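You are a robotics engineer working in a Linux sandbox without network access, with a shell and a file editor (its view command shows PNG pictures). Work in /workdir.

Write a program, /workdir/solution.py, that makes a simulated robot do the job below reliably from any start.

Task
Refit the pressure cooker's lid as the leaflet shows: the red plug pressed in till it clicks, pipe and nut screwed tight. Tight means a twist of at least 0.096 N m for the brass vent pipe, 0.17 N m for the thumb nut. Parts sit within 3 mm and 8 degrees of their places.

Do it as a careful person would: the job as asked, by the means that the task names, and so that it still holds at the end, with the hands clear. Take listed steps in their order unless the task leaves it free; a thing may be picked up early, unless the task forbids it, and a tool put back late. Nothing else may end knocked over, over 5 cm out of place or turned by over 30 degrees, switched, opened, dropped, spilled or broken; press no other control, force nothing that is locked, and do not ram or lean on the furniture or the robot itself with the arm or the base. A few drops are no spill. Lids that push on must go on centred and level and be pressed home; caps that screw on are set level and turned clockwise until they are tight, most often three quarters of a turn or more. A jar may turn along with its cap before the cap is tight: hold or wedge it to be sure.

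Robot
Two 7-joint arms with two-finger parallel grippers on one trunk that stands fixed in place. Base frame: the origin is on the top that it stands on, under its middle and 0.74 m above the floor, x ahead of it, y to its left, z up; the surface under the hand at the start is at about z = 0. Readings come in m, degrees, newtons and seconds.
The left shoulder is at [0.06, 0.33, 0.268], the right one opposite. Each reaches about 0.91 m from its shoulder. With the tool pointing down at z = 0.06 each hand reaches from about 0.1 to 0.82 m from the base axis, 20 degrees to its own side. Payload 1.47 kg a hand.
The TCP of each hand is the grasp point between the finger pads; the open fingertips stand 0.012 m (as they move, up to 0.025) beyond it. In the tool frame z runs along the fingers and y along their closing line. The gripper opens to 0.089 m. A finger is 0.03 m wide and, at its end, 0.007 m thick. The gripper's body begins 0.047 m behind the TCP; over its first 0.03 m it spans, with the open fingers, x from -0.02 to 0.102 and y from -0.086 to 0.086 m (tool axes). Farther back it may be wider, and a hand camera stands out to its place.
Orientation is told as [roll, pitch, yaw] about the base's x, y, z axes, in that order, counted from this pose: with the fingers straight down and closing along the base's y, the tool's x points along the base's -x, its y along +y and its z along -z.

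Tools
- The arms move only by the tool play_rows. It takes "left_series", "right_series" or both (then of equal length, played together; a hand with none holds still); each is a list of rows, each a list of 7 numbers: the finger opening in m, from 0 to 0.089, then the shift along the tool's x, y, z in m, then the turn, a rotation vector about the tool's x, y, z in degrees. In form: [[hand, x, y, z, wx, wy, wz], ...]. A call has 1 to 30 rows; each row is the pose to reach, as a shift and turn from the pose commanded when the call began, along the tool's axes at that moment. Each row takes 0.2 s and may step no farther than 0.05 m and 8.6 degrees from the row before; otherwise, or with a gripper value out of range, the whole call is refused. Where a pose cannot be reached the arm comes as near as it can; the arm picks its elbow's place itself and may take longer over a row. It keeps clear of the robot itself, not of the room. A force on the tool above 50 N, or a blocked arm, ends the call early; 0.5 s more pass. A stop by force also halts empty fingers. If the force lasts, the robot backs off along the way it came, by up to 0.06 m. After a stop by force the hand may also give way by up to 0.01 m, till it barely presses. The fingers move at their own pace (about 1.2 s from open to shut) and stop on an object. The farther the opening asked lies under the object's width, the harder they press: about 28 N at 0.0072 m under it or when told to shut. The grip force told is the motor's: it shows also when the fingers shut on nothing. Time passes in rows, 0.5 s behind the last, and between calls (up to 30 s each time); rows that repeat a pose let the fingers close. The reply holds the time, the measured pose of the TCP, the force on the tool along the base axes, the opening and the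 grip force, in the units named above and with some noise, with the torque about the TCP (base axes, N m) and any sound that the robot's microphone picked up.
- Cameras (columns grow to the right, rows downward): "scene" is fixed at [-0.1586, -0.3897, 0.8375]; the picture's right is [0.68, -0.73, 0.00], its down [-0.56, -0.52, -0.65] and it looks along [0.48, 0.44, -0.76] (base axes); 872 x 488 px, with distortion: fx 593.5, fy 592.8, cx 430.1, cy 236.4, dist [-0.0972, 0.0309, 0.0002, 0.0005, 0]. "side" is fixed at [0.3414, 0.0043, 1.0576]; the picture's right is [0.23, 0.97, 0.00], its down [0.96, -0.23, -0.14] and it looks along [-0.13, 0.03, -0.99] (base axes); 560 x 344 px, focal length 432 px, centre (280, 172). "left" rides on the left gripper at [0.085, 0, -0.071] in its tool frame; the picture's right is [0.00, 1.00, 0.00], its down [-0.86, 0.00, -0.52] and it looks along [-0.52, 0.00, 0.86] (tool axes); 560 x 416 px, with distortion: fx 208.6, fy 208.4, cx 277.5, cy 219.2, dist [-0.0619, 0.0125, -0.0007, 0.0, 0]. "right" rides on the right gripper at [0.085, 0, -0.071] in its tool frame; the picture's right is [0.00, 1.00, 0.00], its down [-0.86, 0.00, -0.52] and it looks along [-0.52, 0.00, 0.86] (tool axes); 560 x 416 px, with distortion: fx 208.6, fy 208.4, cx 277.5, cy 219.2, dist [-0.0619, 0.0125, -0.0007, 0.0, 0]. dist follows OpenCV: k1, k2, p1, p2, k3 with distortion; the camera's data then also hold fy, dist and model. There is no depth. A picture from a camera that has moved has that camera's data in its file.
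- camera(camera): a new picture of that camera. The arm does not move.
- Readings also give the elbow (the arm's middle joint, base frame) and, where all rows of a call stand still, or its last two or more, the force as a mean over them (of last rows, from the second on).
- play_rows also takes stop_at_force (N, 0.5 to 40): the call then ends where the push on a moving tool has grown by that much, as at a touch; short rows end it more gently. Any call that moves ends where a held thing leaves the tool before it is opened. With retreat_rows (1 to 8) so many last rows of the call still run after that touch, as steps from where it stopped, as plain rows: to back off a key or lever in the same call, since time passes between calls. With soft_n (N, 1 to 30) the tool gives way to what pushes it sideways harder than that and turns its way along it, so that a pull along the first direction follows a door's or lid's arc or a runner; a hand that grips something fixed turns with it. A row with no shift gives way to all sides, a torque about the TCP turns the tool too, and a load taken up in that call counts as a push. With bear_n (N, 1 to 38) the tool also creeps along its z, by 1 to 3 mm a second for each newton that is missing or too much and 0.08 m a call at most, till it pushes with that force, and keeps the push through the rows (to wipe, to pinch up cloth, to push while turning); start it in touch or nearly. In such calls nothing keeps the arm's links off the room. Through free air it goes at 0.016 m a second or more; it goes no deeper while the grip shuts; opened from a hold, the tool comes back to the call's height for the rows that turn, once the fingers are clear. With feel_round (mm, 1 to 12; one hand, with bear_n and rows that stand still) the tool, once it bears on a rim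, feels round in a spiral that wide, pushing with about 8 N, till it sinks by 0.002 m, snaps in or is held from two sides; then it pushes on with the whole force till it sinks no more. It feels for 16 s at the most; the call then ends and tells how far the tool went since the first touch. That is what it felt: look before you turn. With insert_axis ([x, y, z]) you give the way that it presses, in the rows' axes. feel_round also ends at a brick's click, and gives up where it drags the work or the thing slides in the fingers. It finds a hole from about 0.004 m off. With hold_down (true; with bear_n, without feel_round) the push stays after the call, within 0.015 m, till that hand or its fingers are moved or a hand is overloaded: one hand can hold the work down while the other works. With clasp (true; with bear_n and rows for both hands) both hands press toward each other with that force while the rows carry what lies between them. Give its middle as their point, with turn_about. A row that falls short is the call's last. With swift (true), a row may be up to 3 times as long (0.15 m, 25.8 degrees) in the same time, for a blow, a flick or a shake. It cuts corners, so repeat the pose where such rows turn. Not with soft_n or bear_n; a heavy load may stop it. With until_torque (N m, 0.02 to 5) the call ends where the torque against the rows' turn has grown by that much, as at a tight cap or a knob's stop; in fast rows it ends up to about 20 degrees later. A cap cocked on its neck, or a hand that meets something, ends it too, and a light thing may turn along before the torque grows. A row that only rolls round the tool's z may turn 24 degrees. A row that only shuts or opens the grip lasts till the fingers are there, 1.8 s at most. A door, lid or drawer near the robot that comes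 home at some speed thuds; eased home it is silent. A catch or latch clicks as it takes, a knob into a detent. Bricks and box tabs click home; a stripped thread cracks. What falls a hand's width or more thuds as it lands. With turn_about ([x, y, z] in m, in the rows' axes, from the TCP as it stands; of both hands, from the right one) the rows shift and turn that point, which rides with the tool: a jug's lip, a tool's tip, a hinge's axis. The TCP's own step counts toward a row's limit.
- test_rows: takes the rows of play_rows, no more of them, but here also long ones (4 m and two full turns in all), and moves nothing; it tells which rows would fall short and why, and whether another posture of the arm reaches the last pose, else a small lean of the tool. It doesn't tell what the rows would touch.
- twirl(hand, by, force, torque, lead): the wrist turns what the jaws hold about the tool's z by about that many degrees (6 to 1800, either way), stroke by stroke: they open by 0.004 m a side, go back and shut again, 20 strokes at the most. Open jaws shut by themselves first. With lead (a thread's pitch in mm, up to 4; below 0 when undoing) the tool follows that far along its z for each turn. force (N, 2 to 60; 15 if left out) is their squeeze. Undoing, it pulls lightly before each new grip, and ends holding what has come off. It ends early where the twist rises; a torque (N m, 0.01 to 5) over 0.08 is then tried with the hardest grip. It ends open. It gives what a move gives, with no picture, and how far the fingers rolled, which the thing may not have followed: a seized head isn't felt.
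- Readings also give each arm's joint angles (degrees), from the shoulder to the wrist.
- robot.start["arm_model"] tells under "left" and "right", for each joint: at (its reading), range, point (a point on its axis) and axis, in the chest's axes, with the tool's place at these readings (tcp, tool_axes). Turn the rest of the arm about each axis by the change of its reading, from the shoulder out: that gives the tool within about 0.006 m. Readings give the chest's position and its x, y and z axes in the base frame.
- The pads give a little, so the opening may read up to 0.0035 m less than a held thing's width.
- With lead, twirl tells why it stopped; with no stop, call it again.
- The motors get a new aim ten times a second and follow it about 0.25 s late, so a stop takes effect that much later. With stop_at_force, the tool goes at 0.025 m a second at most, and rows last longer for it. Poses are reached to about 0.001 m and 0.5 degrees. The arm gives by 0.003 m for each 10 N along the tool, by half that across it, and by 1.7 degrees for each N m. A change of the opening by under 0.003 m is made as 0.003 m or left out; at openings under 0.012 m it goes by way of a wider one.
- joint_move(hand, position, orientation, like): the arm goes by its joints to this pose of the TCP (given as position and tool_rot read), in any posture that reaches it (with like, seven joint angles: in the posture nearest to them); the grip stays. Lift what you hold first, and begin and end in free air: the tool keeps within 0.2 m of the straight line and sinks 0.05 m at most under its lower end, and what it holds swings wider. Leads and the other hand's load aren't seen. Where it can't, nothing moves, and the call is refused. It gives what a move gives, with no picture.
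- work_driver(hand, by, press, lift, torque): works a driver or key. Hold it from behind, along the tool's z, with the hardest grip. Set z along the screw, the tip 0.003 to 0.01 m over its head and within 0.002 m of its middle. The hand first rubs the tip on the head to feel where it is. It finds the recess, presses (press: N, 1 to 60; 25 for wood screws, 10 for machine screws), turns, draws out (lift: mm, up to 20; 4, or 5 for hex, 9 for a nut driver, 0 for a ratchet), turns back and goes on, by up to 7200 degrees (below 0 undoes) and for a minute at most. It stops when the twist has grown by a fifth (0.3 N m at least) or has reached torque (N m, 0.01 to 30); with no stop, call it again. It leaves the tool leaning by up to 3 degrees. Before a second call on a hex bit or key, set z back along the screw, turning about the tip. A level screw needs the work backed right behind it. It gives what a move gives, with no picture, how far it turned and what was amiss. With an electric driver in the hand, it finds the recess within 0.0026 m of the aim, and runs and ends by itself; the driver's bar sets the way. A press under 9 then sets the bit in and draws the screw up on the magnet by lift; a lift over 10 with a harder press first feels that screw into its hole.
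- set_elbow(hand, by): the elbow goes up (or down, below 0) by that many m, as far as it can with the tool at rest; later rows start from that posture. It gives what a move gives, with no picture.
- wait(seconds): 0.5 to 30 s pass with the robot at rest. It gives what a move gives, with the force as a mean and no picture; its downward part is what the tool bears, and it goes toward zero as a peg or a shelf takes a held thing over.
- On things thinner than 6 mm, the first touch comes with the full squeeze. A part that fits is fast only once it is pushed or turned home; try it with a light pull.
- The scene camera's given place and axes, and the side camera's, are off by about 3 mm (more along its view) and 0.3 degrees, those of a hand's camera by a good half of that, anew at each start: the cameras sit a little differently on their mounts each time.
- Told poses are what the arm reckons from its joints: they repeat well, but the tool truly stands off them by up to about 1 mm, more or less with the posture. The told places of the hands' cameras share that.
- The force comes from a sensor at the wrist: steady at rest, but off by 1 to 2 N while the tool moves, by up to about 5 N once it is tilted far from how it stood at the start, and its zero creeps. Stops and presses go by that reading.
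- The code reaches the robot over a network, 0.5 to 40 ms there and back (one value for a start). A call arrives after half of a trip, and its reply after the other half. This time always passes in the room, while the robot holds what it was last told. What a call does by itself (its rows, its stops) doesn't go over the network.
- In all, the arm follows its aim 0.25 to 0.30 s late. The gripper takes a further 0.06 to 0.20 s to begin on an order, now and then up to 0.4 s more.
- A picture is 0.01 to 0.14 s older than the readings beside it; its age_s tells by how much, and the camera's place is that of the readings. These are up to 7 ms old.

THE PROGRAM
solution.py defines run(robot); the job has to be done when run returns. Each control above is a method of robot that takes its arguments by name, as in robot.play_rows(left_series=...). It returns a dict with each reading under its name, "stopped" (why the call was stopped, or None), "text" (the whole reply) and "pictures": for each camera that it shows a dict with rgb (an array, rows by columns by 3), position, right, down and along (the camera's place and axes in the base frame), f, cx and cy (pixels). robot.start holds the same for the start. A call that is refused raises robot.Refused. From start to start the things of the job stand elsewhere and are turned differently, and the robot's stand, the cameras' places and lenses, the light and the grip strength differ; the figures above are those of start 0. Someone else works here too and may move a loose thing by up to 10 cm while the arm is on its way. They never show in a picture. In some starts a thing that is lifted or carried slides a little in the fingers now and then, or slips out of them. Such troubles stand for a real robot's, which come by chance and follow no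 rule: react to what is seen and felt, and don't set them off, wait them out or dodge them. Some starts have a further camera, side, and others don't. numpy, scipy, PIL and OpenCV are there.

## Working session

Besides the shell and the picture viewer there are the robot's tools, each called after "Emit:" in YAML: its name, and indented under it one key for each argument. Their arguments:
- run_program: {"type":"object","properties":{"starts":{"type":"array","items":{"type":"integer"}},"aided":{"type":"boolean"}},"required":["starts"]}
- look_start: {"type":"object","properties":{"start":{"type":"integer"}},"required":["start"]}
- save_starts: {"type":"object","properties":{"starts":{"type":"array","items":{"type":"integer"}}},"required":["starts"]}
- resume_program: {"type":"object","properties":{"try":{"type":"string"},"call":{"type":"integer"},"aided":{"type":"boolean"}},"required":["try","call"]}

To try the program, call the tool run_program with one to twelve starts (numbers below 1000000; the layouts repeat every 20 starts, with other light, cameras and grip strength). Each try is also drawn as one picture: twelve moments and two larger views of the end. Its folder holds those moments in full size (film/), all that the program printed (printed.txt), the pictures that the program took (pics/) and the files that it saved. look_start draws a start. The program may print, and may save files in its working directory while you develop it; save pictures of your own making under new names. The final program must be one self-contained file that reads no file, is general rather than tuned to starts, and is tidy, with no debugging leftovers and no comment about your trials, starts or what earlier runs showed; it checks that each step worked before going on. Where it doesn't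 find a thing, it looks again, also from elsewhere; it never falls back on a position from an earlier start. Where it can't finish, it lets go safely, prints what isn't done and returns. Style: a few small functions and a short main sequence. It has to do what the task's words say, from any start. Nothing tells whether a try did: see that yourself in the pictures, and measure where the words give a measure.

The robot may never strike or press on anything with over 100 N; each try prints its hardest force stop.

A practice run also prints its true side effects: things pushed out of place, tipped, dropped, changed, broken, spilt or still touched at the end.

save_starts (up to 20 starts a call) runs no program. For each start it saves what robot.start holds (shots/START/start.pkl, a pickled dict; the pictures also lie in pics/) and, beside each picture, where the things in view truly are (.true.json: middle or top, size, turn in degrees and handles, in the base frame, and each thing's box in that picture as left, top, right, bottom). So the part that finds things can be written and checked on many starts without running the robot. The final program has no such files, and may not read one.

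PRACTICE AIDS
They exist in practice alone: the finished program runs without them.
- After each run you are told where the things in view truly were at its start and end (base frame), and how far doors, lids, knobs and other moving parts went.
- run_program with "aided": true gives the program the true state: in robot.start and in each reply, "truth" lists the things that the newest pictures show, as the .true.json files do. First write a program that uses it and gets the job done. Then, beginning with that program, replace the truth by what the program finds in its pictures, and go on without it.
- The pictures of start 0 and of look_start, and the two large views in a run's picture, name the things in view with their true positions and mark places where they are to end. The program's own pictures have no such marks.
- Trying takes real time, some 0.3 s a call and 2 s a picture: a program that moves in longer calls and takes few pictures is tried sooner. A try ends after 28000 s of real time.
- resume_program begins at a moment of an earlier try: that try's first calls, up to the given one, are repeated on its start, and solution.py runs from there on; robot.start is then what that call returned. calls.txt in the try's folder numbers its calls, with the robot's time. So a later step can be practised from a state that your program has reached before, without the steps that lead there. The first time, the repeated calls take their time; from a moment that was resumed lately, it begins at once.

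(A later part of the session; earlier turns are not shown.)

```bash
cd /workdir && wc -l p1.py p2.py p3.py p4.py dbg.py && cat lg.sh && ls runs | tail -20
```

```text
  222 p1.py
  379 p2.py
  406 p3.py
  491 p4.py
  107 dbg.py
 1605 total
#!/bin/bash
# lg.sh RUN [from] [n]: compact log
awk -v f=${2:-0} '{c=substr($1,2)+0} c>=f' runs/$1/log.txt | grep -v "  test:\|until_torque\|find [a-z]* dict -> True.*\[0.[6-9][0-9]*\]$" | sed 's/the commanded pose.*one//; s/r [0-9]*: the force on.*//; s/Move(grip/(/; s/ -> None//' | cut -c1-${W:-190} | head -${3:-60}
034_start73
034_start75
034_start78
035_start75
036_start75
037_start75
038_start75
039_start75
040_start86
040_start88
040_start90
040_start91
040_start92
040_start93
040_start94
040_start95
040_start96
040_start97
040_start98
040_start99
```

```bash
cd /workdir && cat p1.py
```

```text
"""Refit the pressure cooker's lid: plug, pin, vent pipe, weight, handle and thumb nut.

Lengths are in metres and angles in degrees. A pose, of a hand or of a thing,
is [x, y, z, yaw, pitch] in the base frame; where a hand banks, a roll follows.
"""
from collections import namedtuple
from functools import partial
from itertools import islice, product

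import cv2
import numpy as np
from scipy import ndimage
from scipy.spatial.transform import Rotation


class Setback(Exception):
    """A step did not work out; it may be tried again after a new look."""


# ---------------------------------------------------------------- geometry

def axes(pose):
    return Rotation.from_euler('ZYX', [*pose[3:], 0][:3], degrees=True).as_matrix()


def placed(points, pose):
    """Points given in a pose's own frame, in the base frame."""
    return np.asarray(points) @ axes(pose).T + pose[:3]


def shifted(pose, offset):
    """The pose moved along its own axes."""
    return np.r_[placed(offset, pose), pose[3:]]


def raised(pose, by):
    return pose + np.array([0, 0, by, 0, 0])


def turned(pose, by):
    return pose + np.array([0, 0, 0, by, 0])


def carried(grip, part, goal):
    """The hand's pose that brings a part, gripped as given, to a goal pose."""
    turn = (goal[3:] - part[3:]) * [1, np.cos(np.radians(grip[3] - part[3]))]
    return np.r_[placed((grip[:3] - part[:3]) @ axes(part), goal), grip[3:] + turn]


def wrap(angle):
    return (angle + 180) % 360 - 180


def alike(pose, other):
    return np.all(np.abs(pose - other) <= [0.012, 0.012, 0.003, 14, 1])


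def steps(start, end, reach=0.04, turn=7.5):
    """Poses on the straight way from start to end, a row apart."""
    way = end - start
    count = int(max(np.linalg.norm(way[:3]) / reach, np.linalg.norm(way[3:]) / turn)) + 1
    return list(np.linspace(start, end, count + 1)[1:])


# -------------------------------------------------------------------- hands

TOOL = np.array([-1, 1, -1])    # the tool's axes in those of a hand's pose
TIP = 0.025                     # fingertips beyond the TCP
TWIST = 135                     # how far the wrist may turn from its middle
CAMERA_AXES = ('right', 'down', 'along')
PARK = (0.3, 0.62, 0.35)
PARK_JOINTS = [-50, -20, 0, 117, 0, 83, 0]


class Hand:
    def __init__(self, robot, name):
        self.robot, self.name = robot, name
        self.side = 1 if name == 'left' else -1
        start = robot.start
        self.shoulder = np.add(start['arm_model'][name]['point'][0], start['chest position'])
        self.base = self.shoulder[:2]
        self.mount = np.zeros(6)    # correction of the camera's place, once measured
        self.load = None            # points of the held part in the hand's frame
        self.sounds = ''
        self.read(start)
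        self.gap = min(self.width, 0.089)
        position, turn = self.told
        picture = start['pictures'][name]
        self.camera = turn.inv().apply([picture['position'] - position, *map(picture.get, CAMERA_AXES)])

    def bearing(self, point):
        return np.degrees(np.arctan2(point[1] - self.base[1], point[0] - self.base[0]))

    def wound(self, pose, near=0):
        """The pose with the yaw that the wrist reaches nearest to this much off its middle."""
        middle = self.bearing(pose) + 180 + near
        return np.r_[pose[:3], middle + wrap(pose[3] - middle), pose[4]]

    def twist(self, pose):
        return pose[3] - self.bearing(pose) - 180

    def at_ease(self, pose):
        """Whether the wrist is neither turned too far nor folded in too near to the shoulder."""
        x, y, z = (placed([0, 0, 0.247], pose) - self.shoulder) @ axes(pose)
        return abs(self.twist(pose)) <= TWIST and np.hypot(np.hypot(x, y) - 0.076, z) > 0.17

    def serves(self, point):
        """Whether a point is neither too near nor too far for this hand to work at."""
        return 0.25 < np.linalg.norm(point[:2] - self.base) < 0.65

    def holding(self):
        return self.width > self.gap + 0.002

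    def read(self, reply, expected=None):
        """Take in a reply. The commanded pose is tracked, as single readings scatter about it."""
        value = lambda key: np.array(reply[f'{self.name}_{key}'], float)
        position, angles = value('position'), value('tool_rot')
        turn = Rotation.from_euler('xyz', angles, degrees=True)
        self.pose = self.wound(np.r_[position, angles[2], angles[1]],
                               self.side * value('joint angles')[6])
        self.width, self.moment, self.bank = value('finger_gap'), value('moment'), angles[0]
        self.sounds += str(reply.get('heard') or '')
        self.aim = self.told = position, turn
        if expected is not None and np.linalg.norm(position - expected[:3]) < 0.004:
            meant = Rotation.from_matrix(axes(expected))
            self.aim = (expected[:3] + 0.35 * (position - expected[:3]),
                        meant * Rotation.from_rotvec(0.35 * (meant.inv() * turn).as_rotvec()))
        return reply['stopped'] if 'stopped' in reply else None

    def series(self, poses):
        """The rows for these poses, as the robot's argument."""
        position, back = self.aim[0], self.aim[1].inv()
        rows, last = [], np.zeros(3)
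        for pose in poses:
            turn = (back * Rotation.from_matrix(axes(pose))).as_rotvec(degrees=True)
            other_way = turn * (1 - 360 / max(np.linalg.norm(turn), 1))
            last = min(turn, other_way, key=lambda t: np.linalg.norm(t - last))
            rows.append([self.gap, *TOOL * back.apply(pose[:3] - position), *TOOL * last])
        return {f'{self.name}_series': np.array(rows).tolist()}

    def can_follow(self, legs):
        """Whether the arm reaches all along the way, clear of the robot itself."""
        stride = -(-sum(map(len, legs)) // (30 - len(legs)))
        sparse = [pose for leg in legs for pose in leg[::-stride][::-1]]
        try:
            return 'every row is in reach' in self.robot.test_rows(**self.series(sparse))['text']
        except self.robot.Refused:
            return False

    def follow(self, poses, **options):
        """Play the poses; returns why the arm stopped early, if it did."""
        for first in range(0, len(poses), 20):
            chunk = poses[first:first + 20]
            reply = self.robot.play_rows(**self.series(chunk), **options)
            stop = self.read(reply, None if reply['stopped'] else chunk[-1])
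            if stop:
                return stop

    def move(self, legs):
        """Go through free air, leg by leg."""
        for leg in legs:
            miss = lambda: np.linalg.norm(self.pose[:3] - leg[-1][:3])
            stop = self.follow(leg)
            if not stop and miss() > 0.003:
                stop = self.follow(steps(self.pose, leg[-1]))
            if stop or miss() > 0.01:
                raise Setback(f'the {self.name} hand did not get through: {stop or "out of reach"}')

    def go(self, pose):
        self.move([steps(self.pose, pose)])

    def settle(self, pose):
        """Go to a pose and correct what the joints leave over."""
        for _ in range(3):
            self.move([steps(self.pose, pose) + [pose]])
            if np.linalg.norm(self.pose[:2] - pose[:2]) < 0.0004:
                break

    def feel(self, pose, force=3):
        """Go slowly toward a pose; true if something was touched on the way."""
        return bool(self.follow(steps(self.pose, pose, 0.004), stop_at_force=force))

    def roll(self, turns, **options):
        """Rows on the spot, turned clockwise by these angles."""
        rows = [[self.gap, 0, 0, 0, 0, 0, float(turn)] for turn in turns]
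        return self.read(self.robot.play_rows(**{f'{self.name}_series': rows}, **options))

    def grip(self, gap):
        self.gap = float(gap)
        self.roll([0])

    def swing(self, start, end, draw=0):
        """Poses from start to end on an arc about the arm's own base, drawn in by a share on the way."""
        polar = lambda p: np.r_[np.linalg.norm(p[:2] - self.base), np.radians(self.bearing(p)), p[2:]]
        count = len(steps(start, end, 0.028 / (1 + draw)))
        arc = np.linspace(polar(start), polar(end), count + 1)
        arc[:, 0] += draw * (0.28 - arc[:, 0]) * np.sin(np.linspace(0, np.pi, count + 1))
        return [np.r_[self.base + p[0] * np.array([np.cos(p[1]), np.sin(p[1])]), p[2:]] for p in arc[1:]]

    def parking(self):
        place = np.multiply(PARK, [1, self.side, 1])
        return np.r_[place, self.bearing(place) + 180, 0]

    def parked(self):
        return np.linalg.norm(self.pose[:3] - self.parking()[:3]) < 0.02

    def straighten(self):
        """Give the parked arm its plain posture again."""
        place = self.parking()
        try:
            self.read(self.robot.joint_move(hand=self.name, position=place[:3].tolist(), like=PARK_JOINTS,
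                                            orientation=[0, 0, float(wrap(place[3]))]))
        except self.robot.Refused:
            pass

    def picture(self):
        """A picture at rest. The camera's place is reckoned from the hand's, so that its error turns with it."""
        self.read(self.robot.wait(seconds=0.5), np.r_[self.aim[0], self.pose[3:]])
        position, turn = self.told
        eye, *directions = turn.apply(self.camera)
        return {**self.robot.camera(camera=self.name)['pictures'][self.name],
                'position': position + eye, **dict(zip(CAMERA_AXES, directions))}
```

```bash
cd /workdir && cat p4.py
```

```text
# ---------------------------------------------------------------------- job

LOOKOUTS = [(0.27, 0.22, 0.26), (0.26, 0.08, 0.22), (0.3, 0.38, 0.22)]
ATTEMPTS = 20       # how often the job is taken up again after a setback
MOST_TURN = 15      # how far the lid may be left turned after the screwing


class Job:
    def __init__(self, robot):
        self.robot = robot
        self.hands = [Hand(robot, 'left'), Hand(robot, 'right')]
        self.table = Table(self.hands)
        self.table.learn(self.view(hand, robot.start['pictures'][hand.name]) for hand in self.hands)
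        self.held = None        # hand, name and move of the part that was taken last
        self.pattern = None     # how that part looked in the fingers before it was lifted
        self.unfinished = {}    # how parts were held that are in their seats, but not yet known to be home
        self.missed = []        # grips that did not work
        self.heading = None     # the way that the lid pointed at first

    # looking

    def view(self, hand, picture=None):
        picture = picture or hand.picture()
        solids = finger_boxes(hand.width) + ([] if hand.load is None else [hand.load])
        return View(picture, hand.mount, [placed(points, hand.pose) for points in solids])

    def look_round(self, hand, spot, twists):
        """Views from one spot with the wrist turned by these angles."""
        self.make_room(hand)
        views = []
        for twist in twists if hand.twist(hand.pose) > 0 else twists[::-1]:
            self.travel(hand, np.r_[spot, hand.bearing(spot) + 180 + twist, 0])
            views.append(self.view(hand))
        return views

    def take_stock(self, views):
        """Find the lid and the loose parts in views, each given with its hand; returns what was not found."""
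        table = self.table
        table.learn(views)
        if table.find('lid', views) and not all(hand.mount.any() for hand in self.hands):
            for hand in sorted(self.hands, key=Hand.parked):
                self.tried(self.calibrate, hand)
            for view, hand in views.items():
                view.mounted(hand.mount)
            table.learn(views, afresh=True)
        if not table.find('lid', views):
            return ['lid']
        if self.heading is None:
            self.heading = table.things['lid'][3]
        table.check_seats(views)
        return [name for name in table.loose() if not table.find(name, views)]

    def survey(self, wanted):
        """Look over the table, from further places if need be, till the lid and these parts are found."""
        views = {}
        for lookout in LOOKOUTS:
            for hand in sorted(self.hands, key=Hand.parked):
                spot = np.multiply(lookout, [1, hand.side, 1])
                views.update(dict.fromkeys(self.look_round(hand, spot, (135, 45, -45, -135)), hand))
            missing = [name for name in self.take_stock(views) if name in ('lid', *wanted)]
            if not missing:
                return
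            if 'handle' in missing and ON_EDGE in self.table.things:
                self.lay_flat()
                raise Setback('the handle stood on its edge')
        raise Setback(f'not found: {", ".join(missing)}')

    def calibrate(self, hand):
        """Measure how the hand's camera sits, from three views of the lid."""
        views = self.look_round(hand, np.r_[self.table.things['lid'][:2], 0.15], (110, 0, -110))
        if not self.table.find('lid', views):
            raise Setback('the lid is not where it was')
        hand.mount, self.table.things['lid'] = measure_mount(self.table.lid, views, self.table.things['lid'])

    def sight_lid(self, hand, view):
        """Measure the lid anew; if it has moved, look for it from higher up and return false."""
        lid = refine(self.table.lid, [view], self.table.things['lid'], 25)
        if agreement(self.table.lid, lid, [view]) > 0.45:
            self.table.things['lid'] = lid
            return True
        if not self.table.find('lid', self.look_round(hand, np.r_[hand.pose[:2], 0.27], (90, 0, -90))):
            raise Setback('the lid is not where it was')
        return False

    # moving

    def travel(self, hand, pose, name=None):
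        """Take the hand through free air to a pose; name is the part that it goes to."""
        if 'lid' in self.table.things:
            legs = Space(self.table.heights(name)).route(hand, hand.pose, pose, hand.width, hand.load)
        else:
            up = np.r_[hand.pose[:2], max(hand.pose[2], 0.26), hand.pose[3:]]
            legs = [steps(hand.pose, up), hand.swing(up, pose)]
        if legs is None:
            raise Setback(f'no free way for the {hand.name} hand')
        hand.move(legs)

    def park(self, hand):
        if not hand.parked():
            self.travel(hand, hand.parking())
            hand.straighten()

    def make_room(self, hand):
        for other in self.hands:
            if other is not hand:
                self.park(other)

    def options(self, name, aside):
        """Grips and goals for a part: to its seat, else onto its foot, else to a better place."""
        pose = self.table.things[name]
        if pose[4]:
            yield next_grips(name, pose), partial(resting_goals, pitch=0 if pose[4] == 90 else TIPPED)
        elif not aside and pose[2] < LID_TOP:
            yield next_grips(name, pose), seat_goals
        yield plain_grips(name, pose), partial(resting_goals, pitch=pose[4])
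        if name == 'handle':
            yield plain_grips(name, pose, skews=(30, -30)), partial(resting_goals, pitch=0)

    def plan(self, name, aside):
        """A hand and the best move that it can make with the part. If there is none, the part is pushed clear."""
        spot = self.table.things[name][:2]
        awkward = lambda hand: abs(np.linalg.norm(spot - hand.base) - 0.25) + 0.08 * hand.parked()
        space = Space(self.table.heights(name))
        for grips, goals in self.options(name, aside):
            for hand in sorted(self.hands, key=awkward):
                moves = [move for move in ranked(space, hand, grips)
                         if not any(alike(move.grip, grip) for grip in self.missed)]
                if moves:
                    self.make_room(hand)
                for move, legs in islice(reachable(space, hand, moves), 3):
                    move = first_goal(space, hand, name, goals(self.table, hand, name, move), hover(move.grip), legs)
                    if move:
                        return hand, move
        self.shove(name, pushes(self.table, name))
        raise Setback(f'the {name} had to be pushed clear')

    # handling

    def pick(self, hand, name, move):
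        """Go to a part, look and take it; returns the move as made, or None if it needs a new plan."""
        hand.grip(move.gap)
        self.travel(hand, hover(move.grip), name)
        views = [self.view(hand)]
        self.table.learn(views)
        self.table.things[name] = move.rest
        if not self.table.find(name, views):
            raise Setback(f'the {name} is not where it was')
        seen = self.table.things[name]
        seen[3] = move.rest[3] + wrap(seen[3] - move.rest[3])
        grip = carried(move.grip, move.rest, seen)
        if not (alike(seen, move.rest)
                and Space(self.table.heights(name)).room(steps(hover(grip), grip, 0.015), move.gap)):
            return None
        self.missed.append(grip)
        hand.settle(shifted(grip, [0, 0, 0.04]))
        if hand.feel(grip, 4):
            raise Setback(f'the fingers met something at the {name}')
        hand.settle(grip)
        move = move._replace(grip=hand.pose, part=carried(move.part, move.rest, seen))
        hand.grip(move.width - 0.005 if name in ('plug', 'pin', 'weight') else 0)
        hand.load, self.held = held_points(name, move), (hand, name, move)
        del self.table.things[name]
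        self.check_hold()
        self.missed.pop()
        if not move.taker:
            self.note_hold()
        hand.go(raised(hand.pose, 0.01))
        hand.go(hover(hand.pose))
        return move

    def note_hold(self):
        """Look where the part sits between the fingers while it still rests on the table."""
        hand, name, move = self.held
        view = View(hand.picture(), hand.mount)
        part = carried(move.part, move.grip, hand.pose)
        along, across = offset(SHAPES[name], view, part, hand.pose, (0.0056 if name == 'handle' else 0.0008, 0.0016))
        move = move._replace(grip=shifted(move.grip, [-0.8 * along, -across, 0]))
        self.held = hand, name, move
        self.pattern = view.pattern(held_face(name, move, hand.pose))

    def present_hold(self):
        """The held part's move, corrected for what it has slid in the fingers since."""
        hand, name, move = self.held
        view = View(hand.picture(), hand.mount)
        return max((slid(name, move, by) for by in np.arange(0, 9, 0.25)),
                   key=lambda guess: self.pattern @ view.pattern(held_face(name, guess, hand.pose)))

    def check_hold(self):
        hand, name, move = self.held
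        if not hand.holding() or abs(hand.width - move.width) > 0.004:
            raise Setback(f'the {name} is not in the fingers')

    def let_go(self):
        hand, _, move = self.held
        hand.grip(np.clip(hand.width + 0.006, move.gap, 0.089))
        hand.load = None
        hand.go(hover(hand.pose))

    def put_down(self, move):
        """Set the held part on the table, at a move's goal."""
        hand, name, _ = self.held
        down = hand.wound(carried(move.grip, move.part, move.goal))
        self.travel(hand, raised(down, HOVER))
        hand.go(raised(down, 0.015))
        if not hand.holding():
            raise Setback(f'the {name} is not in the fingers')
        hand.feel(raised(down, -0.001), 4)
        self.let_go()
        self.table.things[name] = at_rest(name, move.goal)
        self.table.used.append(move.goal)

    def shove(self, name, shoves):
        """Make the best of these shoves that a hand has room and reach for."""
        space = Space(self.table.heights(name))
        shoves = [shove for shove in shoves if space.room(sum(shove_legs(shove), []), shove.gap)]
        for hand in sorted(self.hands, key=Hand.parked):
            self.make_room(hand)
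            for shove, legs in reachable(space, hand, ranked(space, hand, shoves)):
                if hand.can_follow(legs[:-1] + shove_legs(shove)):
                    hand.grip(shove.gap)
                    hand.move(legs[:-1])
                    hand.grip(0)
                    hand.follow(shove_legs(shove)[0], stop_at_force=12)
                    hand.grip(shove.gap)
                    hand.follow(backing_off(np.r_[hand.pose, hand.bank]))
                    return
        raise Setback(f'the {name} is out of reach')

    def lay_flat(self):
        """Tilt the handle off its edge; without room for that, push it into the open."""
        if not self.tried(self.shove, ON_EDGE, tilts(self.table.things[ON_EDGE])):
            self.shove(ON_EDGE, pushes(self.table, ON_EDGE))

    def fetch(self, name, aside=False):
        """Get a part into a hand, ready for its seat; or, with aside, just move it to a free spot."""
        for _ in range(10):
            if name not in self.table.things or 'lid' not in self.table.things:
                self.survey([name])
            hand, move = self.plan(name, aside)
            if not hand.mount.any() and self.tried(self.calibrate, hand):
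                continue
            move = self.pick(hand, name, move)
            if move and not move.taker:
                return
            if move:
                self.put_down(move)
                if aside:
                    return
        raise Setback(f'no good grip on the {name}')

    def viewpoint(self, down):
        """Where to look from: over the seat or, if it can, beside the lid with the handle, which hides much."""
        hand, name, _ = self.held
        over, middle = raised(down, HOVER), np.r_[self.table.things['lid'][:2], down[2:]]
        sides = [shifted(middle, [0.035, side, HOVER + 0.005]) for side in (0.08, -0.08) if name == 'handle']
        for pose in sorted(sides, key=lambda pose: abs(pose[0] - 0.27)):
            legs = Space(self.table.heights()).route(hand, hand.pose, pose, hand.width, hand.load)
            if legs is not None and hand.at_ease(pose) and hand.can_follow(legs + [steps(pose, over)]):
                return pose
        return over

    def aim(self):
        """Look at the lid, then from just over the seat at the part; returns the hand's pose with it seated."""
        hand, name, move = self.held
        for _ in range(3):
            down = self.seated_hand(move)
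            self.travel(hand, self.viewpoint(down))
            self.check_hold()
            view = self.view(hand)
            if self.sight_lid(hand, view) and np.linalg.norm(self.seated_hand(move)[:2] - down[:2]) < 0.015:
                break
        else:
            raise Setback('the lid cannot be measured')
        for height in (HOVER, PARTS[name].depth + 0.012):
            hand.go(raised(self.seated_hand(move), height))
        self.check_hold()
        down = self.seated_hand(self.present_hold())
        if name == 'nut':
            stud = self.table.lid.stud(self.table.things['lid'])
            down[:2] += offset(STUD, view, stud, np.zeros(5), (0.0032, 0.0032))
        return down

    def seated_hand(self, move):
        hand, name, _ = self.held
        seat = raised(self.table.seat(name), PARTS[name].proud)
        if name != 'handle':
            seat[3] = move.goal[3]
        return hand.wound(carried(move.grip, move.part, seat))

    def insert(self, down):
        """Lower the held part into its seat, feeling for the way in if it lands on the rim."""
        hand, name, move = self.held
        drop = PARTS[name].depth - PARTS[name].proud
        high = lambda: hand.pose[2] > down[2] + min(0.55 * drop, 0.004)
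        hand.settle(raised(down, drop + 0.004))
        hand.feel(raised(down, -0.004), 3)
        if high() or PARTS[name].torque:
            hand.roll([0] * (10 + int(300 * drop)), bear_n=6)
        if high():
            hand.roll([0] * 10, bear_n=7, feel_round=3)
        sunk = hand.pose[2] < (down if name == 'nut' else self.seated_hand(move))[2] - 0.0033
        if not (high() or sunk):
            return True
        hand.go(raised(hand.pose, HOVER))
        if sunk and name == 'nut':      # it looks alike both ways up, but takes the thread one way only
            self.held = hand, name, move._replace(part=np.r_[move.part[:4], 180])
            raise Setback('the nut is upside down')
        return False

    def touch(self, hand, name):
        """Bring the shut fingertips down on a seated part; returns how high it stands over its place."""
        top = np.r_[raised(self.table.seat(name), SHAPES[name].height / 2 + TIP)[:3], hand.pose[3], 0]
        hand.grip(0)
        hand.go(raised(top, 0.02))
        hand.feel(raised(top, -0.005), 2.5)
        return hand.pose[2] - top[2]

    def press_home(self, hand):
        for force in (15, 25, 32, 38, 38):
            if 'snap' not in hand.sounds and 'click' not in hand.sounds:
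                hand.roll([0] * 4, bear_n=force)
        return 'snap' in hand.sounds or 'click' in hand.sounds

    def regrip(self, pose):
        """Open, turn back to a pose and shut again; returns the wrist's reading with no twist on it."""
        hand, name, _ = self.held
        hand.grip(PARTS[name].width + 0.008)
        back = hand.pose[3] - pose[3]
        hand.roll(np.linspace(0, back, int(abs(back) / 22) + 2)[1:])
        hand.settle(pose)
        zero = hand.moment[2]
        hand.grip(0)
        if not hand.holding():
            self.table.seated.remove(name)
        self.check_hold()
        return zero

    def tighten(self, pose):
        """Turn on slowly, pressing the lid down, till the twist is well over what the part needs.
        Where the fingers slip on the knurl, they take it again at another angle."""
        hand, name, _ = self.held
        most = 0
        for angle, press in ((0, 10), (10, 10), (20, 10), (5, 13), (15, 13), (25, 13)):
            zero, twists = self.regrip(turned(pose, -angle)), [0]
            while len(twists) < 5 and twists[-1] > max(twists) - 0.025:
                hand.roll([1.5, 3, 4.5], bear_n=press)
                twists.append((hand.moment[2] - zero) * (hand.pose[2] > pose[2] - 0.004))
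                if twists[-1] > PARTS[name].torque + 0.04:
                    return True
            most = max(most, *twists)
            if most < 0.05:
                break
        return most > PARTS[name].torque + 0.02

    def screw(self):
        """Run the part down its thread stroke by stroke, and tighten it."""
        hand, name, move = self.held
        level = PARTS[name].seat[2] + PARTS[name].bite + TIP + 0.0028
        start = np.r_[hand.pose[:2], level, hand.pose[3], 0]
        if hand.gap > 0:
            self.regrip(start)
        for _ in range(3600 // move.stroke):
            stopped = hand.roll(np.arange(6, move.stroke + 1, 6), bear_n=5, until_torque=0.07)
            if stopped and self.tighten(start):
                return
            self.regrip(start)
        raise Setback(f'the {name} does not get tight')

    def clear_for_handle(self):
        """Move the nut aside if the handle would come to lie over it."""
        nut = self.table.things.get('nut')
        covered = footprint(placed(SHAPES['handle'].points, self.table.seat('handle')), 0.04)
        if nut is not None and covered[cells(nut)]:
            self.fetch('nut', aside=True)

    def set_in(self, name):
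        """Bring a loose part into its seat."""
        if name == 'handle':
            self.clear_for_handle()
        self.fetch(name)
        self.held[0].sounds = ''
        if not (self.insert(self.aim()) or self.insert(self.aim())):
            raise Setback(f'the {name} does not go into its seat')
        self.table.seated.append(name)
        self.unfinished[name] = self.held

    def come_back(self, name):
        """Bring the hand round a seated part again, to finish what a setback broke off."""
        hand, _, move = self.held = self.unfinished[name]
        self.make_room(hand)
        hand.grip(opening(move.width))
        for _ in range(2):
            self.travel(hand, raised(self.seated_hand(move), HOVER))
            self.sight_lid(hand, self.view(hand))
        hand.go(raised(self.seated_hand(move), 0.04))
        if hand.feel(self.seated_hand(move)):
            raise Setback(f'the fingers met something at the {name}')
        hand.load = held_points(name, move)

    def check_seated(self):
        """Feel that the part stands at its height; the plug is then pressed home."""
        hand, name, _ = self.held
        excess = self.touch(hand, name) - 0.001 * (name == 'plug')
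        clicked = name != 'plug' or (abs(excess) < 0.003 and self.press_home(hand))
        hand.go(hover(hand.pose))
        if excess < -0.003 or (excess > 0.003 and not PARTS[name].torque):
            self.table.seated.remove(name)
            self.table.things[name] = raised(self.table.seat(name), max(excess, 0))
        if abs(excess) > 0.003 or not clicked:
            raise Setback(f'the {name} is not home')

    def fit(self, name):
        """Set a part in, screw or press it home and check it."""
        if name in self.table.seated:
            self.come_back(name)
        else:
            self.set_in(name)
        if PARTS[name].torque:
            self.screw()
        self.let_go()
        if name != 'handle':
            self.check_seated()
        del self.unfinished[name]

    def lid_turn(self):
        return wrap(self.table.things['lid'][3] - self.heading)

    def turn_back(self):
        """Turn the lid, by its handle, to point as it did at first."""
        lid = self.table.things['lid']
        home = turned(lid, -self.lid_turn())
        grips = plain_grips('handle', self.table.seat('handle'))
        self.shove('handle', [Shove(*move[:4], straight(carried(move.grip, lid, home) - move.grip)) for move in grips])
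        self.table.things['lid'] = home

    def to_do(self):
        return [name for name in PARTS if name in self.unfinished or name not in self.table.seated]

    def refit(self):
        """Fit the parts that are left, in their order, and look the lid over."""
        while self.to_do():
            self.fit(self.to_do()[0])
        self.survey([])
        if not self.to_do() and abs(self.lid_turn()) > MOST_TURN:
            self.turn_back()
            self.survey([])
        if self.to_do() or abs(self.lid_turn()) > MOST_TURN:
            raise Setback('the lid is not as it should be')

    def recover(self):
        """Get the hands empty and up again after a setback."""
        if self.held and self.held[0].load is not None:
            hand, name, move = self.held
            if name in self.table.seated or not hand.holding() or hand.pose[2] < move.grip[2] + 0.005:
                self.let_go()
            else:
                goals = resting_goals(self.table, hand, name, move, move.part[4])
                self.put_down(first_goal(Space(self.table.heights()), hand, name, goals, hand.pose)
                              or move._replace(goal=move.part))
        for hand in self.hands:
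            if hand.pose[2] < 0.095:
                hand.go(hover(hand.pose))

    def withdraw(self, hand):
        if hand.load is not None:
            self.let_go()
        self.park(hand)

    def tried(self, step, *args):
        """Make a step; if it meets a setback, say so and return false."""
        try:
            step(*args)
        except (Setback, self.robot.Refused) as setback:
            print(f'Setback: {setback}')
            return False
        return True


def run(robot):
    job = Job(robot)
    job.tried(job.survey, PARTS)
    for _ in range(ATTEMPTS):
        if job.tried(job.refit):
            break
        job.tried(job.recover) or job.tried(job.recover)
        job.tried(job.survey, job.to_do()[:1])
    for hand in sorted(job.hands, key=Hand.parked):
        job.tried(job.withdraw, hand)
    print(f'Not done: {", ".join(job.to_do())}.' if job.to_do() else 'The lid is refitted.')
```

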